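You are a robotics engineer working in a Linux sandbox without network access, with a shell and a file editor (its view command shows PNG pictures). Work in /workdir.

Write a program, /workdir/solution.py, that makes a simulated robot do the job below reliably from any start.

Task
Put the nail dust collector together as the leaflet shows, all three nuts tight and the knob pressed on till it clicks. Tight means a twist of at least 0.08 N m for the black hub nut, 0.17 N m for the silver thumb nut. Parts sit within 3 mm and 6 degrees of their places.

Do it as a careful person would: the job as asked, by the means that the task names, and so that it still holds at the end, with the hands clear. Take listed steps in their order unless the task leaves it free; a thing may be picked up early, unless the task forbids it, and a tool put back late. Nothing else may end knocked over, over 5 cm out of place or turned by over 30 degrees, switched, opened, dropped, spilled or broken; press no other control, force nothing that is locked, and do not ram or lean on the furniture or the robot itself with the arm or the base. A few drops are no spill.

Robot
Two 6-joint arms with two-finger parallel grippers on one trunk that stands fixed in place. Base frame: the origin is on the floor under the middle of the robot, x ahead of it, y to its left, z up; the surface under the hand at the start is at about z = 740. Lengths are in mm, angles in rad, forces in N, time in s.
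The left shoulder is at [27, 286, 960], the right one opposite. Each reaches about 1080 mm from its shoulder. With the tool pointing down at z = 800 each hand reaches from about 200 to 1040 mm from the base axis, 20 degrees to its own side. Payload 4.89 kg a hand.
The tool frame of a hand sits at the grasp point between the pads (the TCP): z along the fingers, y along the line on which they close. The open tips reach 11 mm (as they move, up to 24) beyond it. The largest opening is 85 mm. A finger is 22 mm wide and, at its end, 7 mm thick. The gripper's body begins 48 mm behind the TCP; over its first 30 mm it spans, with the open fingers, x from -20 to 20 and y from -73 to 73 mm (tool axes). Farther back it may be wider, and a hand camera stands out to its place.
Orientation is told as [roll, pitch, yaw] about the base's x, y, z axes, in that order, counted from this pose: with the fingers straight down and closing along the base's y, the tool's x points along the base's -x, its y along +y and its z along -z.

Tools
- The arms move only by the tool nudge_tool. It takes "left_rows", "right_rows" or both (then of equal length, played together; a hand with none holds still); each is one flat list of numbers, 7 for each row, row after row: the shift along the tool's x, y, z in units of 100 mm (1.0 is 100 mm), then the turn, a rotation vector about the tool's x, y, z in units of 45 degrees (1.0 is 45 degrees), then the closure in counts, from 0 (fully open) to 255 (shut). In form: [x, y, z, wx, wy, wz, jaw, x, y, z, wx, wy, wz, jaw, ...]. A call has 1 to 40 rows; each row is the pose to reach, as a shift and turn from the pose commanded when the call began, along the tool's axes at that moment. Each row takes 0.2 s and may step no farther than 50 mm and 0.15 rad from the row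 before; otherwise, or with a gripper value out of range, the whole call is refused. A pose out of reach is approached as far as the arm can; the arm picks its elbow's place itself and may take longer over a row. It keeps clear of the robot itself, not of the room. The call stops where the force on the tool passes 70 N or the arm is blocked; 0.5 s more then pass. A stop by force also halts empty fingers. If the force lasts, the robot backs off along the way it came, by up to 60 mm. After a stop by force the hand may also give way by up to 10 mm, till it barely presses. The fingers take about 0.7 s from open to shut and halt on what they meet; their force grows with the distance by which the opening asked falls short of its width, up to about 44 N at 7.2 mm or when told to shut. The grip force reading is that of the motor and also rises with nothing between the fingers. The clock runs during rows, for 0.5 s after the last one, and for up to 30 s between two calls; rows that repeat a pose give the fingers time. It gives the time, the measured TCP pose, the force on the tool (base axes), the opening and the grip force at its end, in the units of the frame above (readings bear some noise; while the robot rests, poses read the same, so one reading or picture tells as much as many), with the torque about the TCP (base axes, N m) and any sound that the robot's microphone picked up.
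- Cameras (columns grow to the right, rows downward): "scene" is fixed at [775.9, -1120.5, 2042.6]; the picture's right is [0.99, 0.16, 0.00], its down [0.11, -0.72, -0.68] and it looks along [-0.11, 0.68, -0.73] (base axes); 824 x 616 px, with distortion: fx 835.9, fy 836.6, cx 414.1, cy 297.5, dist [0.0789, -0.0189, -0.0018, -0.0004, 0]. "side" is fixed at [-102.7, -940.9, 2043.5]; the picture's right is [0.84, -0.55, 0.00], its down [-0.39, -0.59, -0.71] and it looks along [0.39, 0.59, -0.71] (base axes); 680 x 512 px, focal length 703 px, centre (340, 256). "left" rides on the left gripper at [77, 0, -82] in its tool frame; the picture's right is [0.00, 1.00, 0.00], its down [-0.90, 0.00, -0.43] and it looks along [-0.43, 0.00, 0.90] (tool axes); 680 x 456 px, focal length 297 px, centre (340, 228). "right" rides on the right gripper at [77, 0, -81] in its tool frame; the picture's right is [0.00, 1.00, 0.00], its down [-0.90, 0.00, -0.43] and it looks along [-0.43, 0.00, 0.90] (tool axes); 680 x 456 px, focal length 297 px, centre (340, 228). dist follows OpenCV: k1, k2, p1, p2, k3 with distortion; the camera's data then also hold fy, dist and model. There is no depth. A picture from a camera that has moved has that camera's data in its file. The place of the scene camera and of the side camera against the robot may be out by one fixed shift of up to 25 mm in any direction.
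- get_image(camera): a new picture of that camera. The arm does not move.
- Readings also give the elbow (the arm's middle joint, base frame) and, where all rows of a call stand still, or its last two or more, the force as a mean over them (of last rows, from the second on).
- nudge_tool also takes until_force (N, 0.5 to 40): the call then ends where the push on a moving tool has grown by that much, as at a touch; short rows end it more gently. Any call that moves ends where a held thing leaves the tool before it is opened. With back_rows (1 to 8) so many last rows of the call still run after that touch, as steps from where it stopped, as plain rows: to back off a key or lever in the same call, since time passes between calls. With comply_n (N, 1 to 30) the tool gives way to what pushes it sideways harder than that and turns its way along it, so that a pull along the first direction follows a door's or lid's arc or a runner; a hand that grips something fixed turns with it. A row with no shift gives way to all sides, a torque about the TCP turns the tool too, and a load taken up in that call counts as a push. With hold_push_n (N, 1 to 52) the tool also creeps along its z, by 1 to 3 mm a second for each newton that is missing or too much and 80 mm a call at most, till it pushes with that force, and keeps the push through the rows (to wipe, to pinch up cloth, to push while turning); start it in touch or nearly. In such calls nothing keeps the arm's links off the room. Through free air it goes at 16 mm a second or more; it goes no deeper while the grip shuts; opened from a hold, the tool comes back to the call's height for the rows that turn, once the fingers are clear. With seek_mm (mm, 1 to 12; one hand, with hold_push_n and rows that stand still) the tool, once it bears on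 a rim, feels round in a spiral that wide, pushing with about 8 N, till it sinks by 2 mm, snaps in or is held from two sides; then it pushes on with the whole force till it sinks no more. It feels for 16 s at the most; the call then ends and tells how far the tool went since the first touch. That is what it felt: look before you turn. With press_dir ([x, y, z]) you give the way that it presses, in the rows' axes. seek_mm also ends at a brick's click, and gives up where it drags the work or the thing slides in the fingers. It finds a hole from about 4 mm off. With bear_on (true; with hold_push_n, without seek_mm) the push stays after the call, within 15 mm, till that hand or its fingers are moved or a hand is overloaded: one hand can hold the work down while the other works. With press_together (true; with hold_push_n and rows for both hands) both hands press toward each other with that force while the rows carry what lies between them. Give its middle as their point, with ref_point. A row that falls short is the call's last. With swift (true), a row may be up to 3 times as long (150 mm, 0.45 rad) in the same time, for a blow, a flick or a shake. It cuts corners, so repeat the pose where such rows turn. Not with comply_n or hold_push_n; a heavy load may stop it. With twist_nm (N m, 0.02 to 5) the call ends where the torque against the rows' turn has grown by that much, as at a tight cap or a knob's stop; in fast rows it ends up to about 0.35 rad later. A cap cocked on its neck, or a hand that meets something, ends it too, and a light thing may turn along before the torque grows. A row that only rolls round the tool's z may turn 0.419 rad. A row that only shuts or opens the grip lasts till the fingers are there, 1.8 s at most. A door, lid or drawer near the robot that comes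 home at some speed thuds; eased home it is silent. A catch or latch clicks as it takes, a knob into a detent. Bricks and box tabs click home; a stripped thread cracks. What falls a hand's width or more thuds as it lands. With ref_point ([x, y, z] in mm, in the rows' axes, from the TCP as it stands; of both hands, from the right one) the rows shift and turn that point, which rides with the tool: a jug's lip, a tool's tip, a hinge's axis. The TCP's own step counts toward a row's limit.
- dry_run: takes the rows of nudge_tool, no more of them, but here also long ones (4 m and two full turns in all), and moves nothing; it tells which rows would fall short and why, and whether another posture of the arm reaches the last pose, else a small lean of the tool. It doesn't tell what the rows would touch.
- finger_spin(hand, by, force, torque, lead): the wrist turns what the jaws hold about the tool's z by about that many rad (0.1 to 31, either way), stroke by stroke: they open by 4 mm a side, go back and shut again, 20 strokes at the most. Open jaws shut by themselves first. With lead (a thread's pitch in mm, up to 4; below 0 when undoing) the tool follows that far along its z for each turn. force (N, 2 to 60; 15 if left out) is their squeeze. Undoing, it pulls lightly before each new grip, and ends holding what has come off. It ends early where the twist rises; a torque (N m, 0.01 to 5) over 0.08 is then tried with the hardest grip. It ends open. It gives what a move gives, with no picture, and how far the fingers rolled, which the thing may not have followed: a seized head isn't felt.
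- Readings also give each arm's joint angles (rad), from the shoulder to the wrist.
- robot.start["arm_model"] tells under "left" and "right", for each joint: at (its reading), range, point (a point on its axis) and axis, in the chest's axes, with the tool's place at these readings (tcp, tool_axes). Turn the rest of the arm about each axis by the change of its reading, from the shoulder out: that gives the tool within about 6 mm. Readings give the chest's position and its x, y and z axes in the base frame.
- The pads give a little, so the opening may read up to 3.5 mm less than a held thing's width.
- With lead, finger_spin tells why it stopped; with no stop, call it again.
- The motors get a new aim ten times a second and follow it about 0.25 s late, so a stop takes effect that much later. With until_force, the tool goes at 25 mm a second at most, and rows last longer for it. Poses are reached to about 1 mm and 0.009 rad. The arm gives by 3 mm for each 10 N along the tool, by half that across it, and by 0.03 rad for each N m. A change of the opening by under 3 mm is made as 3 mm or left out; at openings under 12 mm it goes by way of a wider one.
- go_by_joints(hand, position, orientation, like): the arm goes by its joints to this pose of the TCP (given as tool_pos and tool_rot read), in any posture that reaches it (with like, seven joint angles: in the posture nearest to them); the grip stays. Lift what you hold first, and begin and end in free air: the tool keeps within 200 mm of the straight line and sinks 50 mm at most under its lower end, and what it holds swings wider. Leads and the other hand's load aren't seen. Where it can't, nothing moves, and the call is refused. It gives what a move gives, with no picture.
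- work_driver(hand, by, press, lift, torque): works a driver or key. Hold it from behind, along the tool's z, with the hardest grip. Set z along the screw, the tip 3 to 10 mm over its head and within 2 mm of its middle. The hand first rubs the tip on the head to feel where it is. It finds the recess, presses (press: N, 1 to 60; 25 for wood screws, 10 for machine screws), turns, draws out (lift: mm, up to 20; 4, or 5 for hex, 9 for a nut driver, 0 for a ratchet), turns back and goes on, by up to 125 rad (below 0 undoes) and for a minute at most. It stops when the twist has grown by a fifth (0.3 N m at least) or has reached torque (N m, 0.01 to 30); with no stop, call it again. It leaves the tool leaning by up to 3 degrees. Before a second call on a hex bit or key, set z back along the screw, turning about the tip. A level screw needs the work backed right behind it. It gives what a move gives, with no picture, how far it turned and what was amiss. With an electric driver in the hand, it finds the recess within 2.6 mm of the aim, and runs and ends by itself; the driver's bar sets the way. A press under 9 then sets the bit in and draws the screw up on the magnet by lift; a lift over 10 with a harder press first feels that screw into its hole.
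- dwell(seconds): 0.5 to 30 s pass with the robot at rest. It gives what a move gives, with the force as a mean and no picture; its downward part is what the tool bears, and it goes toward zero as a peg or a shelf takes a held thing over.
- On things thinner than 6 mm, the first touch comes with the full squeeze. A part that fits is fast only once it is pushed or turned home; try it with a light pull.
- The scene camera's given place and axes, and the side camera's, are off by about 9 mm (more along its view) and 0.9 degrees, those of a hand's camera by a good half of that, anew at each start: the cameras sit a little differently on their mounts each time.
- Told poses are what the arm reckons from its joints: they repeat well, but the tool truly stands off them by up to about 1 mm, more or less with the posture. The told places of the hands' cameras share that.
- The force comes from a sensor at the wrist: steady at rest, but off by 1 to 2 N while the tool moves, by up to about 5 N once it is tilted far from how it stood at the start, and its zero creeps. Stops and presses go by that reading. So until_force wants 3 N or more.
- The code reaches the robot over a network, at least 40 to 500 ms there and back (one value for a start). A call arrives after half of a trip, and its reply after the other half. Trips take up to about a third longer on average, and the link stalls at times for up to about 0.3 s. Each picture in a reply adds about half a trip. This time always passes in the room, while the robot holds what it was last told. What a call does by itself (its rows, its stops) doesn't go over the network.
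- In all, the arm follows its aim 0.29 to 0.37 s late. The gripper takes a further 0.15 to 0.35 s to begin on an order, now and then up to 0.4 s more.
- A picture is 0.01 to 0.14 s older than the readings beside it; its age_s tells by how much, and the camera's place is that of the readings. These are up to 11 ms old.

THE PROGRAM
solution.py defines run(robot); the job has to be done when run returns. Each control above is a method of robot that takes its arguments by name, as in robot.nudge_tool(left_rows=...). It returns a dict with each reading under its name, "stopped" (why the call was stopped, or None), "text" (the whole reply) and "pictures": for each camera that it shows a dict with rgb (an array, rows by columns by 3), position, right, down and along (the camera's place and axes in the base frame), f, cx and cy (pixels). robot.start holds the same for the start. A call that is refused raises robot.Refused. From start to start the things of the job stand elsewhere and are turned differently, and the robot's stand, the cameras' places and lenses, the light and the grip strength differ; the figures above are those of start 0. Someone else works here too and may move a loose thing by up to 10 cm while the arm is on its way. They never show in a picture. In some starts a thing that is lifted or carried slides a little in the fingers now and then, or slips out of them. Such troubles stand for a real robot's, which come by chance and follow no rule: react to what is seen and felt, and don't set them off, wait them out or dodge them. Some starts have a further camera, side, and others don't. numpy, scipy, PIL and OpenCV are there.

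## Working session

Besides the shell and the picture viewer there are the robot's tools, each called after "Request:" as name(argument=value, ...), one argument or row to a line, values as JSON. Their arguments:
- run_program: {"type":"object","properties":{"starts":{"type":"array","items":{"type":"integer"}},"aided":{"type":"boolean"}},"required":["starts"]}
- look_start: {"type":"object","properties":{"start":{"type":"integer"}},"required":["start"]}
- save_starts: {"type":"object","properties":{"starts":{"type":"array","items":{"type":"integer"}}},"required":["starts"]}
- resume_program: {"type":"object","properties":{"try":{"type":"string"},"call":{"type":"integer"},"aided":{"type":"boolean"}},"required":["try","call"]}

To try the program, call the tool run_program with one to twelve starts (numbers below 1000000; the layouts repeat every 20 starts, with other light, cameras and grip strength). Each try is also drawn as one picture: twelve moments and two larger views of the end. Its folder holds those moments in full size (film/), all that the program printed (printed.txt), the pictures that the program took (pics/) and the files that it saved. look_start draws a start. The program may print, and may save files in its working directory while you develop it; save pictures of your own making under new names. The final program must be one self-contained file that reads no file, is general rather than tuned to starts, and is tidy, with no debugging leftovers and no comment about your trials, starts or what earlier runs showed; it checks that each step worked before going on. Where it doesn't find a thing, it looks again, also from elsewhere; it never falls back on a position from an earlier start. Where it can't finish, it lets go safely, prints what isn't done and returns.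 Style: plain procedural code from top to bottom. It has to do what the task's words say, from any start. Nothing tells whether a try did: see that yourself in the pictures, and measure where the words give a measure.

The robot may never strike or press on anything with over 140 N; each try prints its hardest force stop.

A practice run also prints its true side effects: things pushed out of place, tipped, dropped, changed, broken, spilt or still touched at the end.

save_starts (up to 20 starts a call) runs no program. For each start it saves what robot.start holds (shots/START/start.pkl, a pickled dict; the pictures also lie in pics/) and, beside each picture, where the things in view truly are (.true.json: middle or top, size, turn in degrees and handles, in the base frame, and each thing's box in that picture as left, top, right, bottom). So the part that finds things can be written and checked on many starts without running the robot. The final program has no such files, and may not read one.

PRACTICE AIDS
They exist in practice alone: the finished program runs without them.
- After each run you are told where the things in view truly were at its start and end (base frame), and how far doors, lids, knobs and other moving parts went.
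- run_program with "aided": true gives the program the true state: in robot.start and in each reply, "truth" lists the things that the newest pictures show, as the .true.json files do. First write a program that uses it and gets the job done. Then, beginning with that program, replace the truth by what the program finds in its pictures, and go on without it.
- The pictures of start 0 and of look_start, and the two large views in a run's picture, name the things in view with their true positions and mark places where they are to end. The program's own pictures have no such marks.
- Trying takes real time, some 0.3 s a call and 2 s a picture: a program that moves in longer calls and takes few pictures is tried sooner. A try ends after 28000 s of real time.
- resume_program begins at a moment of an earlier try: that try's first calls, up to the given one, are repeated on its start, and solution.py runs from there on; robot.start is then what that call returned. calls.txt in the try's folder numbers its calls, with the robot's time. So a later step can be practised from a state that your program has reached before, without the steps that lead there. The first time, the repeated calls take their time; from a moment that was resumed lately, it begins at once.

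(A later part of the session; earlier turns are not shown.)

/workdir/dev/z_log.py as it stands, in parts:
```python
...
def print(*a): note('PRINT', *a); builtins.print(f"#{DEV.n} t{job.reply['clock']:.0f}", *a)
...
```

```bash
cd /workdir && cat dev/z_log.py; cat dev/zz_resume.py; cat dev/mkresume.py; sed -n '/^def follow_housing/,/^def /p' solution.py; sed -n '/^def take(/,/^def lift_clear/p' solution.py
```

```text
# ---- dev logging
import pickle, time, os, traceback, builtins
np.set_printoptions(precision=2, suppress=True, linewidth=220, legacy='1.25')
DEV = Record(n=0, t0=time.time(), cap=1900)
_log = open('log.txt', 'w')
def note(*a): builtins.print(*a, file=_log, flush=True)
def print(*a): note('PRINT', *a); builtins.print(f"#{DEV.n} t{job.reply['clock']:.0f}", *a)
def show(T):
    return f"{T[:3,3]} yaw {np.degrees(yaw_of(T)):.1f} tilt {np.degrees(np.arccos(np.clip(T[2,2],-1,1))):.1f}"
def trace(what, T, s): note(what, show(T), f'{s:.2f}')
def state():
    j = {k: v for k, v in vars(job).items() if k in ('table', 'housing', 'shaft', 'emptied', 'left_at', 'heard', 'misses', 'dead_ends')}
    j['taken'] = [(s.part.name, tuple(s.place)) for s in job.taken]; j['surveys'] = {k: v.n for k, v in job.surveys.items()}
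    j['held'] = job.held and dict(vars(job.held), part=job.held.part.name, views=[v.n for v in job.held.views])
    return dict(job=j, arms={h: dict(vars(a)) for h, a in arms.items()})
_send = send
def send(control, **arguments):
    if job.reply['clock'] > DEV.cap: raise TimeoutError('dev time cap')
    r = _send(control, **arguments); DEV.n += 1
    h = 'left' if 'left_rows' in arguments else 'right'
    opts = ' '.join(f'{k}={v}' if not k.endswith('_rows') else f'{len(v)//7}r' for k, v in arguments.items())
    known = ('clock', 'left_', 'right_', 'left joints', 'right joints', 'chest ')
    extra = [l for l in r['text'].split('\n') if not l.startswith(known)]
    T = tool_pose(h); e = T[:3, 3] - arms[h].aim[:3, 3]
    note(f"  #{DEV.n} t{r['clock']} {h[0]} {opts} p{T[:3,3].round(1)} y{np.degrees(yaw_of(T)):.0f} e{e.round(1)} F{r[h+'_ft_force']} Mz{r[h+'_wrist_torque'][2]} g{r[h+'_finger_gap']}/{r[h+'_finger_force']}", *extra)
    return r
NAMES = {'fan motor': 'motor', 'fan wheel': 'fan', 'black hub nut': 'hub nut', 'pleated filter': 'filter', 'grille': 'grille', 'silver thumb nut': 'thumb nut', 'speed knob': 'knob', 'wrist pad': 'pad', 'collector housing': 'housing'}
DEV.part = 'housing'
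def truth_of(r):
    t = r.get('truth') or []
    return t.get('things', []) if isinstance(t, dict) else t
def look(hand):
    r = job.robot.get_image(camera=hand); shot = r['pictures'][hand]; gap = float(reading(hand, 'finger_gap'))
    v = make_view(hand, shot, gap); DEV.n += 1; v.n = DEV.n
    ok, png = cv2.imencode('.png', np.asarray(shot['rgb'])[:, :, ::-1], [cv2.IMWRITE_PNG_COMPRESSION, 1])
    pickle.dump(dict(hand=hand, shot=dict(shot, rgb=png), gap=gap, truth=r.get('truth'), **state()), open(f'v{DEV.n:03d}.pkl', 'wb'))
    tr = [t for t in truth_of(r) if NAMES.get(t['name']) == DEV.part]
    note(f"  #{DEV.n} look {hand}", *[f"TRUE {t['centre']} yaw {t['yaw']} tilt {t['tilt']}" for t in tr])
    return v
_fit_part = fit_part
def fit_part(seats):
    DEV.part = seats[0].part.name
    note('STEP', seats[0].part.name, DEV.n); pickle.dump(state(), open(f's{DEV.n:03d}.pkl', 'wb')); return _fit_part(seats)
_run = run
def run(robot):
    try: _run(robot)
    except Exception: note(traceback.format_exc()); print(' | '.join(traceback.format_exc().strip().split('\n')[-4:])[-300:])
    print('real', round(time.time() - DEV.t0), 'cpu', round(time.process_time()))


def prepare():
    job.table=740.1861484149158; job.housing=np.array([[-0.9989674512245427, -0.04543161227538595, 0.0, 643.8028478525008], [0.04543161227538595, -0.9989674512245427, 0.0, 33.181721839345855], [0.0, 0.0, 1.0, 740.1861484149158], [0.0, 0.0, 0.0, 1.0]])
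    arms['left'].mount=np.array([[0.9999393444974434, -0.0073116856422248844, 0.008236903489324349, -2.6946593228561526], [0.007256501677495438, 0.9999511604753235, 0.006709683111593974, -1.2437460384238237], [-0.008285560296544047, -0.006649505028405192, 0.999943565194281, -2.1420109403284013], [0.0, 0.0, 0.0, 1.0]]); arms['right'].mount=np.array([[0.9999844131888855, 0.00022437371203356046, -0.0055788023550987385, 1.718493706312714], [-0.00023257580486658218, 0.9999988930630666, -0.00146961938487337, 1.990170134998324], [0.005578466435759706, 0.001470893972641537, 0.9999833584531024, -1.466068619025073], [0.0, 0.0, 0.0, 1.0]])

    job.taken=[s for k,st in enumerate(ALL[:8]) for s in (st if k==5 else [] if k==6 else st[:1])]
    for h in arms: arms[h].parked=abs(reading(h,'tool_pos')[1])>400; arms[h].gap=min(OPEN,float(reading(h,'finger_gap'))+1)
ALL=STEPS; STEPS=STEPS[8:]; DEV.cap=5000
_leads=leads; FIRST=[flat((632,-437,740),0)]
def leads(part):
    if FIRST: job.left_at=FIRST.pop()
    return _leads(part)
# mkresume.py run nsteps_done [left_at x y z] : writes dev/zz_resume.py, which restores the calibration of a clean-build run
exec(open('/workdir/dev/offcal.py').read())
run=sys.argv[1]; done=int(sys.argv[2]); offprepare(run)
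L=lambda a:repr(np.asarray(a).tolist())
left='flat((%s,%s,%s),%s)'%tuple(sys.argv[3:7]) if len(sys.argv)>3 else 'None'
open('/workdir/dev/zz_resume.py','w').write(f'''

def prepare():
    job.table={job.table}; job.housing=np.array({L(job.housing)})
    arms['left'].mount=np.array({L(arms['left'].mount)}); arms['right'].mount=np.array({L(arms['right'].mount)})

    job.taken=[s for k,st in enumerate(ALL[:{done}]) for s in (st if k==5 else [] if k==6 else st[:1])]
    for h in arms: arms[h].parked=abs(reading(h,'tool_pos')[1])>400; arms[h].gap=min(OPEN,float(reading(h,'finger_gap'))+1)
ALL=STEPS; STEPS=STEPS[{done}:]; DEV.cap=5000
_leads=leads; FIRST=[{left}]
def leads(part):
    if FIRST: job.left_at=FIRST.pop()
    return _leads(part)
''')
def follow_housing(views):
    """Measures the housing anew near where it was.  Gives its pose in these pictures, or raises HousingMoved."""
    moved, _ = slide(assembly_edges, spun(job.housing, (-0.02, 0, 0.02), np.zeros(3)), views, patch(6, 1.0))
    frame, support = ranked(fit(assembly_edges, start, views, LEVEL) for start in (job.housing, moved))[0]
    if support < (0.36 if fitted("filter") else 0.5):
        raise HousingMoved
    if fitted("filter"):
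        frame, _ = fit(housing_edges, frame, views, (1, 1, 1, 1e-3, 1e-3, 0.01), (2, 1.5, 1.5))
    job.housing = flat([*frame[:2, 3], job.table], yaw_of(frame))
    return frame


def calibrate(hand):
def take(hand, part, frame, views):
    """Picks the part up.  From then on job.held tells how it sits in the hand, and how the camera sees it there."""
    held = plan_grip(hand, part, frame, views)
    job.misses.append(held.tool)
    if part in (HUB_NUT, THUMB_NUT, KNOB, PAD) and obstruction([held.tool], [held.gap])[0] > 60 * (len(job.misses) % 2):
        drag_clear(hand, held)
        raise Trouble("it lay too close to the housing, and was drawn aside")
    go_down_to(hand, held.tool, part, held.gap)
    excess = set_gap(hand, SHUT) - held.width
    if not -2.5 < excess < 1.5:
        held.final = False
        if part.size > 100 or abs(excess) > 4.5:
            raise Trouble(f"the fingers shut to {held.width + excess:.1f} mm")
    held.hand, held.views, held.seat = hand, views, inverse(held.tool) @ held.frame
    held.seat[:3, 3] += (held.tool - tool_pose(hand))[:3, 3] @ held.tool[:3, :3] * [1, 0, 1]
    view = look(hand)
    held.seen = inverse(view_tool(view)) @ fit(part.edges, view_tool(view) @ held.seat, [view], IN_HAND)[0]
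    if move(hand, shifted(arms[hand].aim, UP * 12), step=4, until_force=7):
        move(hand, held.tool, step=4)
        raise Trouble("it does not come free")
    job.misses.pop()
    job.emptied.append(frame[:3, 3])
    job.held = held
    lift_clear(25)


def lift_clear(step):
```

```bash
cd /workdir && ls runs | sed 's/_start.*//' | uniq -c | tr '\n' ' '; echo; for d in runs/*; do [ -f $d/log.txt ] && echo -n "$(basename $d) "; done; echo; f=$(ls -d runs/016* | head -1); grep -n "STEP thumb" -A45 $f/log.txt | cut -c1-220 | sed -n 1,48p
```

```text
      1 002       1 003       3 005       6 006      12 007       4 008      12 009      12 010      12 011      12 012      12 013       2 014      12 015       1 016       1 017       6 018       6 019       9 020      12 021      12 022 
007_start20 007_start24 007_start25 007_start27 007_start28 007_start30 007_start31 007_start32 007_start35 007_start37 007_start38 007_start39 008_start40 008_start42 008_start45 008_start47 009_start1005 009_start1007 009_start1008 009_start1011 009_start2001 009_start2002 009_start2004 009_start2016 009_start3004 009_start3005 009_start3018 009_start3019 010_start41 010_start44 010_start48 010_start50 010_start51 010_start55 010_start56 010_start57 010_start58 010_start59 010_start65 010_start67 011_start60 011_start62 011_start63 011_start64 011_start66 011_start69 011_start71 011_start72 011_start73 011_start74 011_start79 011_start85 012_start102 012_start104 012_start105 012_start106 012_start107 012_start108 012_start109 012_start111 012_start112 012_start116 012_start118 012_start119 013_start1021 013_start1023 013_start1026 013_start1032 013_start2020 013_start2027 013_start2029 013_start2035 013_start3022 013_start3030 013_start4013 013_start4014 016_start208 017_start208 018_start5001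 018_start5002 018_start5003 018_start5006 018_start5009 018_start5012 019_start5001 019_start5002 019_start5006 019_start5009 019_start5017 019_start5020 020_start6003 020_start6010 020_start6017 020_start7001 020_start7009 020_start7014 020_start8002 020_start8006 020_start8012 
```

```bash
cd /workdir && grep -n "trace(" dev/[a-d]_*.py | cut -c1-200; sed -n '/^def housing_edges/,/^def motor_edges/p' solution.py; sed -n '/^def assembly_edges/,/^def /p' solution.py
```

```text
dev/b_find.py:325:    for frame, merit in found: trace(f"hunt credit {credit(part, frame, views):.2f}", frame, merit)
dev/c_look.py:52:    trace("housing", frame, support)
dev/c_look.py:57:        trace("housing alone", frame, _)
dev/c_look.py:91:    trace("calibrated " + hand, frame, support)
dev/c_look.py:136:    for f, m in found: trace("sighting", f, m)
dev/c_look.py:141:        trace("first fit", guess, merit)
dev/c_look.py:150:    trace("three views", frame, merit)
dev/c_look.py:155:        trace("five views", frame, merit)
dev/c_look.py:158:            trace("again", *again)
dev/c_look.py:165:        trace("level", frame, _)
dev/c_look.py:201:            for guess, merit in guesses[:2]: trace("guess", guess, merit)
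dev/d_handle.py:156:    trace(f"grip: blocked {blocked[best]} (min {blocked.min()}) gap {grips[best].gap} final {grips[best].final} down {grips[best].down[:, 2]}", grips[best].tool, grips[best].cost)
dev/d_handle.py:171:    trace(f"drag {shift}", tool, 0)
dev/d_handle.py:215:    trace(f"taken {held.seat[:3, 3]} seen {held.seen[:3, 3]}", held.seen, excess)
dev/d_handle.py:358:    trace(f"slid {rises[scores.argmax()]:.1f} over {scores[abs(rises) < 1.3].max():.2f}", tool @ held.seen, scores.max())
dev/d_handle.py:395:            trace(f"try {x:.1f} {y:.1f} left {way_left(seat):.1f} of {seat.entry - seat.rest}", inverse(job.housing) @ tool_pose(hand) @ held.seat, force)
dev/d_handle.py:443:    trace(f"tighten {count} steps", tool_pose(hand), most)
dev/d_handle.py:460:        trace(f"turns {turns:.2f}", tool_pose(hand), stopped)
dev/d_handle.py:507:    trace("confirm", inverse(job.housing) @ shifted(frame, -offset), support)
def housing_edges(eye):
    edges = [rectangle(*OUTLINE, RIM, 7, 1, 5), square(WELL, RIM, 7, -1), rectangle(*RECESS, RIM, 7, -1)]
    if not fitted("motor"):
        edges += [far(square(26.2, 13, 4, -1), eye), near(square(26.2, 8.5, 4, -1), eye),
                  near(square(20.8, 13, 4, 1), eye), far(square(20.8, 8.3, 4, 1), eye)]
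    for x in (-STUD_X, STUD_X):
        if fitted("filter"):
            edges.append(flanks(3, 78, STUD_TOP - 1, eye, 1, 0, x))
        else:
            edges.append(flanks(3, RIM + 1, 76, eye, 3, -1, x))
    if fitted("grille") and not fitted("knob"):
        edges += [flanks(3, RIM, STEM_TOP - 1, eye, 0.5, 0, *STEM), near(circle(3, RIM, 24, -1, *STEM), eye)]
    return unhidden(np.vstack(edges), eye, WALLS + fitted_bulk())


def assembly_edges(eye):
    """The housing with whatever covers it."""
    for name, model, z in (("grille", grille_edges, GRILLE_FLOOR), ("filter", filter_edges, FILTER_FLOOR)):
        if fitted(name):
            lid = model(eye - UP * z) + [0, 0, z, 0, 0, 0, 0]
            return np.vstack([housing_edges(eye), unhidden(lid, eye, fitted_bulk(80))])
    return housing_edges(eye)


def motor_edges(eye):
def assembly_edges(eye):
    """The housing with whatever covers it."""
    for name, model, z in (("grille", grille_edges, GRILLE_FLOOR), ("filter", filter_edges, FILTER_FLOOR)):
        if fitted(name):
            lid = model(eye - UP * z) + [0, 0, z, 0, 0, 0, 0]
            return np.vstack([housing_edges(eye), unhidden(lid, eye, fitted_bulk(80))])
    return housing_edges(eye)


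def motor_edges(eye):
```

```bash
cd /workdir && python3 - <<'E'
import glob,re,collections
rows=collections.defaultdict(list)
for f in sorted(glob.glob('runs/01[0-9]*/log.txt')+glob.glob('runs/020*/log.txt')):
    part=None;seq=[];prev=''
    for l in open(f):
        if l.startswith('STEP'):
            part=' '.join(l.split()[1:-1])
        if l.startswith('try '):
            m=re.match(r'try (\S+) (\S+) left (\S+) of (\S+) \[(.*?)\].* (\S+)$',l.strip())
            F=re.search(r'F\[(.*?)\]',prev)
            seq.append((float(m[1]),float(m[2]),float(m[3]),float(m[6]),[round(float(x),1) for x in m[5].split()],F and F[1]))
        elif seq and (l.startswith(('turns','confirm','PRINT','STEP'))):
            rows[part].append((f.split('/')[1],seq,l[:50].strip())); seq=[]
        if 'until_force' in l: prev=l
import numpy as np
for p in ('hub nut','thumb nut'):
    R=rows[p]; print(p,len(R),collections.Counter(len(s) for _,s,_ in R))
    a=np.array([s[-1][2] for _,s,_ in R]); print(np.percentile(a,[0,5,25,50,75,95,100]))
    for r,s,l in R:
        if len(s)>1 or s[-1][2]>1.2: 
            print(r,l)
            for x in s[:12]: print('    ',x)
E
```

```text
Traceback (most recent call last):
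  File "<stdin>", line 11, in <module>
TypeError: 'NoneType' object is not subscriptable
```

```bash
cd /workdir && grep -h "^try " runs/010_start41/log.txt | head -3; grep -h "^try " runs/013_start1021/log.txt | head -3;  grep -h "^try " runs/020_start6003/log.txt | head -3
python3 - <<'E'
import glob,re,collections
rows=collections.defaultdict(list)
for f in sorted(glob.glob('/workdir/runs/01[0-9]*/log.txt')+glob.glob('/workdir/runs/020*/log.txt')):
    part=None;seq=[];prev=''
    for l in open(f):
        if l.startswith('STEP'):
            part=' '.join(l.split()[1:-1])
        m=re.match(r'try (\S+) (\S+) left (\S+) of (\S+) \[(.*?)\].* (\S+)$',l.strip())
        if m:
            F=re.search(r'F\[(.*?)\]',prev)
            seq.append((float(m[1]),float(m[2]),float(m[3]),float(m[6]),[round(float(x),1) for x in m[5].split()],F and F[1]))
        elif seq and (l.startswith(('turns','confirm','PRINT','STEP'))):
            rows[part].append((f.split('/')[3],seq,l[:50].strip())); seq=[]
        if 'until_force' in l: prev=l
import numpy as np
for p in ('hub nut','thumb nut'):
    R=rows[p]; print(p,len(R),collections.Counter(len(s) for _,s,_ in R))
    a=np.array([s[-1][2] for _,s,_ in R]); print(np.percentile(a,[0,5,25,50,75,95,100]))
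    for r,s,l in R:
        if len(s)>1 or s[-1][2]>1.2: 
            print(r,l)
            for x in s[:12]: print('    ',x)
E
```

```text
try 0.0 0.0 left 2.4 of 5 F [-0.6 -0.1  0.4] [-0.05  0.33 10.4 ] yaw -179.8 tilt 0.1 0.00
try 0.0 0.0 left 0.8 of 27.5 F [-0.2  0.2  0.4] [ 0.47  0.3  22.3 ] yaw -92.4 tilt 0.2 0.00
try 0.0 0.0 left 0.1 of 5 F [-0.7 -0.1  1.2] [ 0.4  0.4 44.1] yaw 87.8 tilt 0.2 0.00
try 0.0 0.0 left 2.9 of 5 [ 0.06  0.12 10.9 ] yaw 90.2 tilt 0.2 5.00
try 0.0 0.0 left 0.8 of 5 [ 0.6  -0.11  8.8 ] yaw -0.0 tilt 0.2 5.00
try 0.0 0.0 left 25.7 of 27.5 [ 0.18 -0.4  47.2 ] yaw -48.6 tilt 0.1 5.00
try 0.0 0.0 left 0.7 of 27.5 [ 0.35 -0.32 22.2 ] yaw -48.6 tilt 0.2 10.00
hub nut 27 Counter({1: 20, 2: 3, 7: 1, 41: 1, 39: 1, 6: 1})
[ 0.    0.1   0.2   0.3   1.9  19.04 26.9 ]
012_start107 turns 0.70 [763.39 172.44 812.89] yaw -125.8 tilt
     (0.0, 0.0, 3.3, 5.0, [0.5, 0.3, 47.3], '-0.2, 0.7, 0.6')
     (0.0, 0.0, 2.2, 10.0, [0.4, 0.3, 46.2], '-0.5, 0.4, -1.3')
012_start109 turns 0.70 [657.91  -4.35 812.26] yaw -126.2 tilt
     (0.0, 0.0, 3.5, 5.0, [1.0, -1.4, 47.5], '-0.2, -0.2, 2.2')
     (0.0, 0.0, 3.4, 10.0, [0.9, -1.3, 47.4], '0.3, 0.0, 1.3')
     (0.0, 0.0, 3.3, 15.0, [0.8, -1.2, 47.3], '-0.3, -0.1, 2.1')
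     (0.9, 0.0, 4.3, 5.0, [0.7, -2.2, 48.3], '-0.1, 0.2, 1.1')
     (0.5, 0.8, 4.4, 5.0, [1.5, -2.2, 48.4], '-0.3, -0.4, 1.1')
     (-0.4, 0.8, 3.8, 5.0, [1.5, -0.9, 47.8], '-0.5, -0.5, 1.0')
     (-0.9, 0.0, 0.2, 5.0, [0.1, 0.0, 44.2], '-0.4, -0.2, 1.2')
012_start116 turns 0.70 [622.16 156.62 813.27] yaw -126.3 tilt
     (0.0, 0.0, 3.4, 5.0, [0.9, -0.7, 47.4], '0.2, 0.4, 0.1')
     (0.0, 0.0, 2.4, 10.0, [0.4, -0.4, 46.4], '-0.2, -1.0, -1.6')
012_start119 turns 0.70 [600.46  -8.95 812.42] yaw -126.0 tilt
     (0.0, 0.0, 2.8, 5.0, [-0.3, -0.8, 46.8], '-0.4, -0.4, 1.4')
     (0.0, 0.0, 2.3, 10.0, [-0.2, -0.6, 46.3], '-1.5, -0.4, -1.0')
018_start5012 confirm [ 0.22  0.37 44.21] yaw 0.0 tilt 0.4 0.90
     (0.0, 0.0, 1.6, 5.0, [-0.3, -0.2, 45.5], '1.1, 0.8, 1.1')
019_start5001 PRINT fan: it would not go in
     (0.0, 0.0, 21.4, 5.0, [-0.1, -0.3, 42.9], '-0.8, -0.3, 0.4')
     (0.0, 0.0, 21.1, 10.0, [0.0, -0.3, 42.6], '-1.0, -0.4, 0.5')
     (0.0, 0.0, 20.3, 15.0, [0.4, -0.1, 41.8], '-0.9, -0.6, -0.2')
     (0.9, 0.0, 20.9, 5.0, [0.2, 0.5, 42.4], '-1.0, -0.2, -0.8')
     (0.9, 0.0, 20.4, 10.0, [0.3, 0.3, 41.9], '-1.1, -0.3, 0.0')
     (0.9, 0.0, 19.5, 15.0, [0.5, 0.2, 41.0], '-0.8, -0.6, -0.2')
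     (0.5, 0.8, 20.3, 5.0, [-0.4, 0.4, 41.8], '-0.1, -0.2, 0.3')
     (0.5, 0.8, 20.1, 10.0, [-0.3, 0.4, 41.6], '-1.1, 0.4, 0.7')
     (0.5, 0.8, 20.0, 15.0, [-0.3, 0.4, 41.5], '-0.9, 0.2, 0.7')
     (-0.4, 0.8, 20.2, 5.0, [-0.6, -0.6, 41.7], '-0.2, 0.0, 0.5')
     (-0.4, 0.8, 20.0, 10.0, [-0.4, -0.5, 41.5], '-0.6, 0.3, 0.5')
     (-0.4, 0.8, 19.9, 15.0, [-0.2, -0.4, 41.4], '-0.4, 0.2, 0.2')
019_start5001 PRINT fan: it would not go in
     (0.0, 0.0, 20.9, 5.0, [0.1, -0.3, 42.4], '-0.6, -0.1, 0.8')
     (0.0, 0.0, 20.8, 10.0, [0.2, -0.2, 42.3], '-0.3, 0.2, 0.5')
     (0.0, 0.0, 20.3, 15.0, [0.7, -0.3, 41.8], '-0.4, -0.2, -0.3')
     (0.9, 0.0, 20.5, 5.0, [0.0, 0.5, 42.0], '-1.7, 0.0, 0.3')
     (0.9, 0.0, 20.4, 10.0, [0.0, 0.4, 41.9], '-1.5, -0.2, 1.1')
     (0.9, 0.0, 19.7, 15.0, [0.1, 0.5, 41.2], '-1.3, -0.4, 0.3')
     (0.5, 0.8, 19.9, 5.0, [-0.4, 0.7, 41.4], '-1.3, 0.1, 0.3')
     (0.5, 0.8, 19.8, 10.0, [-0.4, 0.7, 41.3], '-1.2, 0.2, 0.8')
     (0.5, 0.8, 19.2, 15.0, [-0.2, 0.5, 40.7], '-1.2, 0.2, 0.6')
     (-0.4, 0.8, 19.8, 5.0, [-0.8, -0.2, 41.3], '-0.6, -0.2, 0.4')
     (-0.4, 0.8, 19.6, 10.0, [-0.7, -0.1, 41.1], '-0.5, -0.3, 0.7')
     (-0.4, 0.8, 19.4, 15.0, [-0.4, 0.1, 40.9], '-0.4, -0.1, 0.3')
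019_start5001 PRINT   File "solution.py", line 1810, in send |
     (0.0, 0.0, 20.0, 5.0, [0.1, -0.2, 41.5], '-0.5, -0.2, 0.9')
     (0.0, 0.0, 19.9, 10.0, [0.2, -0.2, 41.4], '-0.3, -0.5, 0.7')
     (0.0, 0.0, 19.6, 15.0, [0.4, 0.0, 41.1], '-0.2, 0.0, 0.4')
     (0.9, 0.0, 19.8, 5.0, [0.8, 0.4, 41.3], '-0.4, 0.0, 0.7')
     (0.9, 0.0, 19.7, 10.0, [0.9, 0.5, 41.2], '-0.3, 0.1, 0.6')
     (0.9, 0.0, 18.9, 15.0, [0.8, 0.4, 40.4], '-0.7, -0.1, 0.1')
019_start5002 confirm [ 0.33  0.24 44.46] yaw 0.0 tilt 0.8 0.86
     (0.0, 0.0, 2.5, 5.0, [-0.0, -0.1, 46.5], '-0.3, 0.0, -1.9')
thumb nut 25 Counter({1: 20, 2: 3, 3: 2})
[-0.5 -0.3 -0.2 -0.1  0.1  2.   2.3]
012_start102 turns 0.70 [569.91 102.23 852.16] yaw -126.1 tilt
     (0.0, 0.0, 2.0, 5.0, [78.6, -0.3, 85.0], '-0.7, 0.1, 0.2')
012_start105 turns 0.70 [713.05  72.77 851.19] yaw -126.1 tilt
     (0.0, 0.0, 2.3, 5.0, [78.3, 0.4, 85.3], '0.3, 0.4, 0.2')
012_start105 turns 0.70 [557.75 101.27 851.29] yaw -126.5 tilt
     (0.0, 0.0, 4.1, 5.0, [-78.3, 0.4, 87.1], '-0.2, -0.3, 0.7')
     (0.9, 0.0, -0.3, 5.0, [-77.4, -0.7, 82.7], '0.5, -0.2, 0.5')
012_start106 turns 0.70 [714.79  39.78 852.77] yaw -125.9 tilt
     (0.0, 0.0, 3.1, 5.0, [-78.7, 0.4, 86.1], '0.0, -0.3, 0.9')
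     (0.0, 0.0, 2.0, 10.0, [-78.5, 0.2, 85.0], '-1.0, -0.7, -0.2')
012_start108 turns 0.70 [566.17  38.31 851.37] yaw -125.8 tilt
     (0.0, 0.0, 3.2, 5.0, [78.5, 0.2, 86.2], '0.7, -0.2, -0.2')
     (0.0, 0.0, 0.0, 10.0, [79.1, 0.7, 83.0], '1.1, 0.4, 1.2')
012_start116 turns 0.70 [633.76 232.82 851.07] yaw -126.3 tilt
     (0.0, 0.0, 3.3, 5.0, [78.0, -0.6, 86.3], '0.0, 0.0, 0.2')
     (0.0, 0.0, 3.3, 10.0, [77.9, -0.6, 86.3], '0.5, 0.2, 0.0')
     (0.0, 0.0, -0.2, 15.0, [77.7, -0.6, 82.8], '-0.7, -4.0, 0.9')
012_start118 turns 0.70 [746.98  79.26 854.98] yaw -126.4 tilt
     (0.0, 0.0, 3.4, 5.0, [-78.7, 0.5, 86.4], '0.7, -0.1, 0.5')
     (0.0, 0.0, 3.2, 10.0, [-78.5, 0.5, 86.2], '0.1, -0.2, 1.3')
     (0.0, 0.0, -0.5, 15.0, [-78.0, -0.2, 82.5], '-0.4, -0.7, -4.7')
```

```bash
cd /workdir && cat > solution.py <<'E'
def show(tag, r):
    t = r.get('truth') or []
    t = t.get('things', []) if isinstance(t, dict) else t
    print(tag, r.get('clock'), r.get('right_tool_pos'), r.get('right_ft_force'), r.get('right_finger_gap'))
    for x in t:
        if 'thumb' in x['name'] or 'housing' in x['name'] or 'grille' in x['name']: print('   ', x['name'], x['centre'], x['yaw'], x['tilt'])
def run(robot):
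    show('start', robot.start); print(robot.start['text'][-400:])
    show('pic', robot.get_image(camera='right'))
    j = round((86.5 - 33.6) / 0.34)
    show('open', robot.nudge_tool(right_rows=[0, 0, 0, 0, 0, 0, j]))
    show('pic', robot.get_image(camera='right'))
    show('dwell', robot.dwell(seconds=1))
    show('pic', robot.get_image(camera='right'))
E
```

```text
(no output)
```

Request:
resume_program(
  try="022_start240",
  call=281,
  aided=true,
)

```text
start 240: the program ran to its end; ended at 636 s after 5 calls; force stops 0; side effects: none; picture: runs/023_start240/film.png
truly, at the start (base frame, mm): collector housing middle [646.0, 42.0, 784.0], turned -84.0 degrees; fan motor middle [527.0, -129.0, 768.0], turned -153.0 degrees; fan wheel middle [650.0, -150.0, 756.0], turned -90.0 degrees; pleated filter middle [722.0, 329.0, 758.0], turned -92.0 degrees; grille middle [566.0, 333.0, 757.0], turned -92.0 degrees; wrist pad middle [733.0, -165.0, 764.0], turned -90.0 degrees; black hub nut middle [528.0, -233.0, 754.0], turned 29.0 degrees; silver thumb nut middle [617.0, -274.0, 755.0], turned 148.0 degrees; silver thumb nut middle [653.0, -353.0, 747.0], turned 109.0 degrees; speed knob middle [561.0, -282.0, 756.0], turned -86.0 degrees; parts board middle [644.0, 331.0, 744.0], turned -92.0 degrees; dust collector leaflet middle [924.0, 179.0, 873.0], turned -91.0 degrees; parts board middle [630.0, -185.0, 744.0], turned -90.0 degrees; purple towel middle [668.0, 564.0, 763.0], its own corners [[590.0, 628.0, 743.0], [662.0, 511.0, 742.0], [779.0, 507.0, 743.0], [633.0, 646.0, 751.0]], 25% lying open
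truly, at the end (base frame, mm): collector housing middle [646.0, 42.0, 784.0], turned -84.0 degrees; fan motor middle [673.0, 45.0, 768.0], turned -175.0 degrees; fan wheel middle [673.0, 45.0, 770.0], turned -15.0 degrees; pleated filter middle [673.0, 45.0, 804.0], turned -84.0 degrees; grille middle [674.0, 45.0, 823.0], turned -84.0 degrees; wrist pad middle [733.0, -165.0, 764.0], turned -90.0 degrees; black hub nut middle [673.0, 45.0, 785.0], turned 28.0 degrees; silver thumb nut middle [665.0, 122.0, 830.0], turned 153.0 degrees; silver thumb nut middle [681.0, -33.0, 824.0], turned 92.0 degrees; speed knob middle [561.0, -282.0, 756.0], turned -86.0 degrees; parts board middle [644.0, 331.0, 744.0], turned -92.0 degrees; dust collector leaflet middle [924.0, 179.0, 873.0], turned -91.0 degrees; purple towel middle [668.0, 564.0, 763.0], its own corners [[590.0, 628.0, 743.0], [662.0, 511.0, 742.0], [779.0, 507.0, 743.0], [633.0, 646.0, 751.0]], 25% lying open; parts board middle [630.0, -185.0, 744.0], turned -90.0 degrees
start 631.7 [665.3, 121.8, 851.3] [-1.1, 0.2, -4.7] 25.0
    collector housing [646.0, 42.0, 784.0] -84.0 0
    grille [674.0, 45.0, 823.0] -84.0 0
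    silver thumb nut [665.0, 122.0, 830.0] 148.0 0
    silver thumb nut [681.0, -33.0, 824.0] 92.0 0
.0, 1.019, 1.916, 1.571, 0.565]
right_elbow: [336.9, -236.9, 1225.9]
right joints allow a turn about the tool's z of: [2.443, -3.491]
chest position: [0.4, 0.1, 959.9]
chest axes: [[1.0, 0.0, -0.0002], [0.0, 1.0, 0.0], [0.0002, 0.0, 1.0]]
stopped in row 3 (right hand): the force on the tool changed by as much as was asked; the commanded pose now lies on the row's line, as far along as the tool got
pic None None None None
    collector housing [646.0, 42.0, 784.0] -84.0 0
    grille [674.0, 45.0, 823.0] -84.0 0
    silver thumb nut [665.0, 123.0, 834.0] 148.0 0
    silver thumb nut [681.0, -33.0, 824.0] 92.0 0
open 633.5 [665.6, 122.4, 854.6] [-1.0, 1.0, 1.2] 33.6
    collector housing [646.0, 42.0, 784.0] -84.0 0
    grille [674.0, 45.0, 823.0] -84.0 0
    silver thumb nut [665.0, 122.0, 830.0] 153.0 0
    silver thumb nut [681.0, -33.0, 824.0] 92.0 0
pic None None None None
    collector housing [646.0, 42.0, 784.0] -84.0 0
    grille [674.0, 45.0, 823.0] -84.0 0
    silver thumb nut [665.0, 122.0, 830.0] 153.0 0
    silver thumb nut [681.0, -33.0, 824.0] 92.0 0
dwell 635.5 [665.6, 122.4, 854.6] [-0.8, 1.2, 1.4] 33.6
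    collector housing [646.0, 42.0, 784.0] -84.0 0
    grille [674.0, 45.0, 823.0] -84.0 0
    silver thumb nut [665.0, 122.0, 830.0] 153.0 0
    silver thumb nut [681.0, -33.0, 824.0] 92.0 0
pic None None None None
    collector housing [646.0, 42.0, 784.0] -84.0 0
    grille [674.0, 45.0, 823.0] -84.0 0
    silver thumb nut [665.0, 122.0, 830.0] 153.0 0
    silver thumb nut [681.0, -33.0, 824.0] 92.0 0
```

```bash
cd /workdir && cp dev/cand_022.py solution.py && ls runs | tail -3
```

```text
022_start240
022_start241
023_start240
```

```bash
cd /workdir && cat > solution.py <<'E'
def show(tag, r):
    t = r.get('truth') or []
    t = t.get('things', []) if isinstance(t, dict) else t
    print(tag, r.get('clock'), r.get('right_tool_pos'), r.get('right_tool_rot'), r.get('right_ft_force'), r.get('right_finger_gap'), r.get('right_finger_force'))
    for x in t:
        if 'thumb' in x['name']: print('   ', x['name'], x['centre'], x['yaw'], x['tilt'])
def run(robot):
    show('start', robot.start); print(robot.start['text'][-300:])
    show('pic', robot.get_image(camera='right'))
    show('dwell', robot.dwell(seconds=1))
E
```

```text
(no output)
```

Request:
resume_program(
  try="022_start240",
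  call=284,
  aided=true,
)

```text
start 240: the program ran to its end; ended at 640 s after 2 calls; force stops 0; side effects: none; picture: runs/024_start240/film.png
truly, at the start (base frame, mm): collector housing middle [646.0, 42.0, 784.0], turned -84.0 degrees; fan motor middle [527.0, -129.0, 768.0], turned -153.0 degrees; fan wheel middle [650.0, -150.0, 756.0], turned -90.0 degrees; pleated filter middle [722.0, 329.0, 758.0], turned -92.0 degrees; grille middle [566.0, 333.0, 757.0], turned -92.0 degrees; wrist pad middle [733.0, -165.0, 764.0], turned -90.0 degrees; black hub nut middle [528.0, -233.0, 754.0], turned 29.0 degrees; silver thumb nut middle [617.0, -274.0, 755.0], turned 148.0 degrees; silver thumb nut middle [653.0, -353.0, 747.0], turned 109.0 degrees; speed knob middle [561.0, -282.0, 756.0], turned -86.0 degrees; parts board middle [644.0, 331.0, 744.0], turned -92.0 degrees; dust collector leaflet middle [924.0, 179.0, 873.0], turned -91.0 degrees; parts board middle [630.0, -185.0, 744.0], turned -90.0 degrees; purple towel middle [668.0, 564.0, 763.0], its own corners [[590.0, 628.0, 743.0], [662.0, 511.0, 742.0], [779.0, 507.0, 743.0], [633.0, 646.0, 751.0]], 25% lying open
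truly, at the end (base frame, mm): collector housing middle [646.0, 42.0, 784.0], turned -84.0 degrees; pleated filter middle [673.0, 45.0, 804.0], turned -84.0 degrees; grille middle [674.0, 45.0, 823.0], turned -84.0 degrees; wrist pad middle [733.0, -165.0, 764.0], turned -90.0 degrees; silver thumb nut middle [617.0, 106.0, 824.0], turned 28.0 degrees; silver thumb nut middle [681.0, -33.0, 824.0], turned 92.0 degrees; speed knob middle [561.0, -282.0, 756.0], turned -86.0 degrees; parts board middle [644.0, 331.0, 744.0], turned -92.0 degrees; dust collector leaflet middle [924.0, 179.0, 873.0], turned -91.0 degrees; purple towel middle [668.0, 564.0, 763.0], its own corners [[590.0, 628.0, 743.0], [662.0, 511.0, 742.0], [779.0, 507.0, 743.0], [633.0, 646.0, 751.0]], 25% lying open; parts board middle [630.0, -185.0, 744.0], turned -90.0 degrees
start 638.0 [666.3, 122.6, 854.4] [0.0, -0.002, 2.199] [-1.1, 1.1, 0.9] 21.8 0.1
    silver thumb nut [617.0, 106.0, 824.0] 28.0 180
    silver thumb nut [681.0, -33.0, 824.0] 92.0 0
p: 21.8
right_finger_force: 0.1
right_joint angles: [0.564, 0.897, 0.0, 1.007, 1.904, 1.569, -1.635]
right_elbow: [337.1, -236.9, 1224.9]
right joints allow a turn about the tool's z of: [4.538, -1.396]
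chest position: [0.2, 0.1, 959.9]
chest axes: [[1.0, 0.0, 0.0], [0.0, 1.0, 0.0], [0.0, 0.0, 1.0]]
pic None None None None None None
    silver thumb nut [617.0, 106.0, 824.0] 28.0 180
    silver thumb nut [681.0, -33.0, 824.0] 92.0 0
dwell 640.0 [666.3, 122.6, 854.4] [0.0, -0.002, 2.199] [-0.6, 1.2, 1.0] 21.8 0.1
    silver thumb nut [617.0, 106.0, 824.0] 28.0 180
    silver thumb nut [681.0, -33.0, 824.0] 92.0 0
```

```bash
cd /workdir && cp dev/cand_022.py solution.py && ls runs/024_start240 runs/024_start240/pics runs/024_start240/film
```

```text
runs/024_start240:
calls.txt
film
film.png
pics
printed.txt
solution.py

runs/024_start240/film:
00_630s.png
01_630s.png
02_630s.png
03_630s.png
04_630s.png
05_630s.png
06_640s.png
07_640s.png
08_640s.png
09_640s.png
10_640s.png
11_640s.png

runs/024_start240/pics:
330_right.json
330_right.png
```

```bash
cd /workdir && cat > solution.py <<'E'
import numpy as np
def show(tag, r):
    t = r.get('truth') or []
    t = t.get('things', []) if isinstance(t, dict) else t
    print(tag, r.get('clock'), r.get('right_tool_pos'), r.get('right_tool_rot'), r.get('right_ft_force'), r.get('right_finger_gap'), r.get('right_finger_force'), r.get('stopped'), r.get('heard'))
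    for x in t:
        if 'thumb' in x['name'] and x['centre'][1] > 30: print('   ', x['name'], x['centre'], x['yaw'], x['tilt'])
def c(g): return float(round((86.5 - g) / 0.34))
def run(robot):
    show('start', robot.start)
    show('pic', robot.get_image(camera='right'))
    rows = []
    for a in [0, 0] + [-2.2 * (k + 1) / 6 for k in range(6)] + [-2.2]:
        rows += [0, 0, 0, 0, 0, a / (np.pi / 4), c(33.6)]
    show('rolled', robot.nudge_tool(right_rows=rows))
    show('pic', robot.get_image(camera='right'))
    show('shut', robot.nudge_tool(right_rows=[0, 0, 0, 0, 0, 0, c(21.6)]))
    show('pic', robot.get_image(camera='right'))
    show('dwell', robot.dwell(seconds=1))
E
```

```text
(no output)
```

Request:
resume_program(
  try="022_start240",
  call=283,
  aided=true,
)

```text
start 240: the program ran to its end; ended at 641 s after 6 calls; force stops 0; side effects: none; picture: runs/025_start240/film.png
truly, at the start (base frame, mm): collector housing middle [646.0, 42.0, 784.0], turned -84.0 degrees; fan motor middle [527.0, -129.0, 768.0], turned -153.0 degrees; fan wheel middle [650.0, -150.0, 756.0], turned -90.0 degrees; pleated filter middle [722.0, 329.0, 758.0], turned -92.0 degrees; grille middle [566.0, 333.0, 757.0], turned -92.0 degrees; wrist pad middle [733.0, -165.0, 764.0], turned -90.0 degrees; black hub nut middle [528.0, -233.0, 754.0], turned 29.0 degrees; silver thumb nut middle [617.0, -274.0, 755.0], turned 148.0 degrees; silver thumb nut middle [653.0, -353.0, 747.0], turned 109.0 degrees; speed knob middle [561.0, -282.0, 756.0], turned -86.0 degrees; parts board middle [644.0, 331.0, 744.0], turned -92.0 degrees; dust collector leaflet middle [924.0, 179.0, 873.0], turned -91.0 degrees; parts board middle [630.0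, -185.0, 744.0], turned -90.0 degrees; purple towel middle [668.0, 564.0, 763.0], its own corners [[590.0, 628.0, 743.0], [662.0, 511.0, 742.0], [779.0, 507.0, 743.0], [633.0, 646.0, 751.0]], 25% lying open
truly, at the end (base frame, mm): collector housing middle [646.0, 42.0, 784.0], turned -84.0 degrees; pleated filter middle [673.0, 45.0, 804.0], turned -84.0 degrees; grille middle [674.0, 45.0, 823.0], turned -84.0 degrees; wrist pad middle [733.0, -165.0, 764.0], turned -90.0 degrees; silver thumb nut middle [617.0, 106.0, 824.0], turned 28.0 degrees; silver thumb nut middle [681.0, -33.0, 824.0], turned 92.0 degrees; speed knob middle [561.0, -282.0, 756.0], turned -86.0 degrees; parts board middle [644.0, 331.0, 744.0], turned -92.0 degrees; dust collector leaflet middle [924.0, 179.0, 873.0], turned -91.0 degrees; purple towel middle [668.0, 564.0, 763.0], its own corners [[590.0, 628.0, 743.0], [662.0, 511.0, 742.0], [779.0, 507.0, 743.0], [633.0, 646.0, 751.0]], 25% lying open; parts board middle [630.0, -185.0, 744.0], turned -90.0 degrees
start 634.3 [665.6, 122.6, 854.6] [0.004, -0.003, 0.0] [-0.9, 1.0, 1.4] 33.6 0.1 None None
    silver thumb nut [617.0, 106.0, 824.0] 28.0 180
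pic None None None None None None None None
    silver thumb nut [617.0, 106.0, 824.0] 28.0 180
rolled 637.3 [666.5, 122.2, 854.2] [0.0, -0.002, 2.199] [-1.1, 0.5, 1.1] 33.6 0.0 None None
    silver thumb nut [617.0, 106.0, 824.0] 28.0 180
pic None None None None None None None None
    silver thumb nut [617.0, 106.0, 824.0] 28.0 180
shut 639.1 [666.4, 122.3, 854.3] [0.0, -0.002, 2.198] [-0.8, 1.1, 1.2] 21.8 0.1 None None
    silver thumb nut [617.0, 106.0, 824.0] 28.0 180
pic None None None None None None None None
    silver thumb nut [617.0, 106.0, 824.0] 28.0 180
dwell 641.3 [666.5, 122.3, 854.3] [0.0, -0.002, 2.198] [-0.8, 1.4, 1.0] 21.8 0.1 None None
    silver thumb nut [617.0, 106.0, 824.0] 28.0 180
```

```bash
cd /workdir && cp dev/cand_022.py solution.py && ls runs/025_start240/pics
```

```text
329_right.json
329_right.png
331_right.json
331_right.png
333_right.json
333_right.png
```

```bash
cd /workdir && cat > solution.py <<'E'
import numpy as np
def show(tag, r):
    t = r.get('truth') or []
    t = t.get('things', []) if isinstance(t, dict) else t
    print(tag, r.get('clock'), r.get('right_tool_pos'), r.get('right_tool_rot'), r.get('right_ft_force'), r.get('right_finger_gap'), r.get('right_finger_force'), r.get('stopped'), r.get('heard'))
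    for x in t:
        if 'thumb' in x['name'] and x['centre'][1] > 30: print('   ', x['name'], x['centre'], x['yaw'], x['tilt'])
def run(robot):
    show('start', robot.start)
    show('pic', robot.get_image(camera='right'))
    show('dwell', robot.dwell(seconds=1))
    show('pic', robot.get_image(camera='right'))
E
```

```text
(no output)
```

Request:
resume_program(
  try="022_start240",
  call=282,
  aided=true,
)

```text
start 240: the program ran to its end; ended at 636 s after 3 calls; force stops 0; side effects: none; picture: runs/026_start240/film.png
truly, at the start (base frame, mm): collector housing middle [646.0, 42.0, 784.0], turned -84.0 degrees; fan motor middle [527.0, -129.0, 768.0], turned -153.0 degrees; fan wheel middle [650.0, -150.0, 756.0], turned -90.0 degrees; pleated filter middle [722.0, 329.0, 758.0], turned -92.0 degrees; grille middle [566.0, 333.0, 757.0], turned -92.0 degrees; wrist pad middle [733.0, -165.0, 764.0], turned -90.0 degrees; black hub nut middle [528.0, -233.0, 754.0], turned 29.0 degrees; silver thumb nut middle [617.0, -274.0, 755.0], turned 148.0 degrees; silver thumb nut middle [653.0, -353.0, 747.0], turned 109.0 degrees; speed knob middle [561.0, -282.0, 756.0], turned -86.0 degrees; parts board middle [644.0, 331.0, 744.0], turned -92.0 degrees; dust collector leaflet middle [924.0, 179.0, 873.0], turned -91.0 degrees; parts board middle [630.0, -185.0, 744.0], turned -90.0 degrees; purple towel middle [668.0, 564.0, 763.0], its own corners [[590.0, 628.0, 743.0], [662.0, 511.0, 742.0], [779.0, 507.0, 743.0], [633.0, 646.0, 751.0]], 25% lying open
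truly, at the end (base frame, mm): collector housing middle [646.0, 42.0, 784.0], turned -84.0 degrees; pleated filter middle [673.0, 45.0, 804.0], turned -84.0 degrees; grille middle [674.0, 45.0, 823.0], turned -84.0 degrees; wrist pad middle [733.0, -165.0, 764.0], turned -90.0 degrees; silver thumb nut middle [617.0, 106.0, 824.0], turned 28.0 degrees; silver thumb nut middle [681.0, -33.0, 824.0], turned 92.0 degrees; speed knob middle [561.0, -282.0, 756.0], turned -86.0 degrees; parts board middle [644.0, 331.0, 744.0], turned -92.0 degrees; dust collector leaflet middle [924.0, 179.0, 873.0], turned -91.0 degrees; purple towel middle [668.0, 564.0, 763.0], its own corners [[590.0, 628.0, 743.0], [662.0, 511.0, 742.0], [779.0, 507.0, 743.0], [633.0, 646.0, 751.0]], 25% lying open; parts board middle [630.0, -185.0, 744.0], turned -90.0 degrees
start 633.2 [665.5, 122.7, 854.6] [0.004, -0.004, 0.0] [-0.8, 0.7, 1.2] 33.6 0.1 None None
    silver thumb nut [617.0, 106.0, 824.0] 28.0 180
pic None None None None None None None None
    silver thumb nut [617.0, 106.0, 824.0] 28.0 180
dwell 635.2 [665.5, 122.7, 854.6] [0.004, -0.004, 0.0] [-0.8, 1.0, 1.1] 33.6 0.1 None None
    silver thumb nut [617.0, 106.0, 824.0] 28.0 180
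pic None None None None None None None None
    silver thumb nut [617.0, 106.0, 824.0] 28.0 180
```

```bash
cd /workdir && cat > solution.py <<'E'
import numpy as np
def show(tag, r):
    t = r.get('truth') or []
    t = t.get('things', []) if isinstance(t, dict) else t
    print(tag, r.get('clock'), r.get('right_tool_pos'), r.get('right_tool_rot'), r.get('right_ft_force'), r.get('right_finger_gap'), r.get('right_finger_force'), r.get('stopped'), r.get('heard'))
    for x in t:
        if 'thumb' in x['name'] and x['centre'][1] > 30: print('   ', x['name'], x['centre'], x['yaw'], x['tilt'])
def c(g): return float(round((86.5 - g) / 0.34))
def run(robot):
    show('start', robot.start)
    deep = np.array(robot.start['right_tool_pos'])
    r = robot.nudge_tool(right_rows=[0, 0, 0, 0, 0, 0, 255]); show('still', r)
    d = (deep - r['right_tool_pos']) * [-1, 1, -1] / 100
    r = robot.nudge_tool(right_rows=[*map(float, d / 2), 0, 0, 0, 255, *map(float, d), 0, 0, 0, 255]); show('down', r)
    show('pic', robot.get_image(camera='right'))
    show('open', robot.nudge_tool(right_rows=[0, 0, 0, 0, 0, 0, c(33.6)]))
    show('dwell', robot.dwell(seconds=1))
    show('pic', robot.get_image(camera='right'))
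E
```

```text
(no output)
```

Request:
resume_program(
  try="022_start240",
  call=281,
  aided=true,
)

```text
start 240: the program ran to its end; ended at 638 s after 6 calls; force stops 0; side effects: none; picture: runs/027_start240/film.png
truly, at the start (base frame, mm): collector housing middle [646.0, 42.0, 784.0], turned -84.0 degrees; fan motor middle [527.0, -129.0, 768.0], turned -153.0 degrees; fan wheel middle [650.0, -150.0, 756.0], turned -90.0 degrees; pleated filter middle [722.0, 329.0, 758.0], turned -92.0 degrees; grille middle [566.0, 333.0, 757.0], turned -92.0 degrees; wrist pad middle [733.0, -165.0, 764.0], turned -90.0 degrees; black hub nut middle [528.0, -233.0, 754.0], turned 29.0 degrees; silver thumb nut middle [617.0, -274.0, 755.0], turned 148.0 degrees; silver thumb nut middle [653.0, -353.0, 747.0], turned 109.0 degrees; speed knob middle [561.0, -282.0, 756.0], turned -86.0 degrees; parts board middle [644.0, 331.0, 744.0], turned -92.0 degrees; dust collector leaflet middle [924.0, 179.0, 873.0], turned -91.0 degrees; parts board middle [630.0, -185.0, 744.0], turned -90.0 degrees; purple towel middle [668.0, 564.0, 763.0], its own corners [[590.0, 628.0, 743.0], [662.0, 511.0, 742.0], [779.0, 507.0, 743.0], [633.0, 646.0, 751.0]], 25% lying open
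truly, at the end (base frame, mm): collector housing middle [646.0, 42.0, 784.0], turned -84.0 degrees; pleated filter middle [673.0, 45.0, 804.0], turned -84.0 degrees; grille middle [674.0, 45.0, 823.0], turned -84.0 degrees; wrist pad middle [733.0, -165.0, 764.0], turned -90.0 degrees; silver thumb nut middle [665.0, 123.0, 830.0], turned 148.0 degrees; silver thumb nut middle [681.0, -33.0, 824.0], turned 92.0 degrees; speed knob middle [561.0, -282.0, 756.0], turned -86.0 degrees; parts board middle [644.0, 331.0, 744.0], turned -92.0 degrees; dust collector leaflet middle [924.0, 179.0, 873.0], turned -91.0 degrees; purple towel middle [668.0, 564.0, 763.0], its own corners [[590.0, 628.0, 743.0], [662.0, 511.0, 742.0], [779.0, 507.0, 743.0], [633.0, 646.0, 751.0]], 25% lying open; parts board middle [630.0, -185.0, 744.0], turned -90.0 degrees
start 631.7 [665.3, 121.8, 851.3] [0.0, 0.0, 0.0] [-1.1, 0.2, -4.7] 25.0 41.5 stopped in row 3 (right hand): the force on the tool changed by as much as was asked; the commanded pose now lies on the row's line, as far along as the tool got None
    silver thumb nut [665.0, 122.0, 830.0] 148.0 0
still 632.8 [665.6, 122.2, 854.8] [0.002, -0.002, 0.0] [-1.2, 1.1, 1.2] 25.0 41.7 None None
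    silver thumb nut [665.0, 123.0, 833.0] 148.0 0
down 634.1 [665.4, 122.3, 851.0] [0.002, -0.002, 0.0] [-1.1, 1.2, 1.7] 25.0 41.9 None None
    silver thumb nut [665.0, 123.0, 830.0] 148.0 0
pic None None None None None None None None
    silver thumb nut [665.0, 123.0, 830.0] 148.0 0
open 635.9 [665.4, 122.3, 851.0] [0.002, -0.002, 0.0] [-1.3, 1.7, 1.4] 33.6 0.0 None None
    silver thumb nut [665.0, 123.0, 830.0] 148.0 0
dwell 637.6 [665.4, 122.3, 851.0] [0.002, -0.002, 0.0] [-1.5, 1.4, 1.6] 33.6 0.0 None None
    silver thumb nut [665.0, 123.0, 830.0] 148.0 0
pic None None None None None None None None
    silver thumb nut [665.0, 123.0, 830.0] 148.0 0
```

```bash
cd /workdir && cp dev/cand_022.py solution.py
```

```text
(no output)
```

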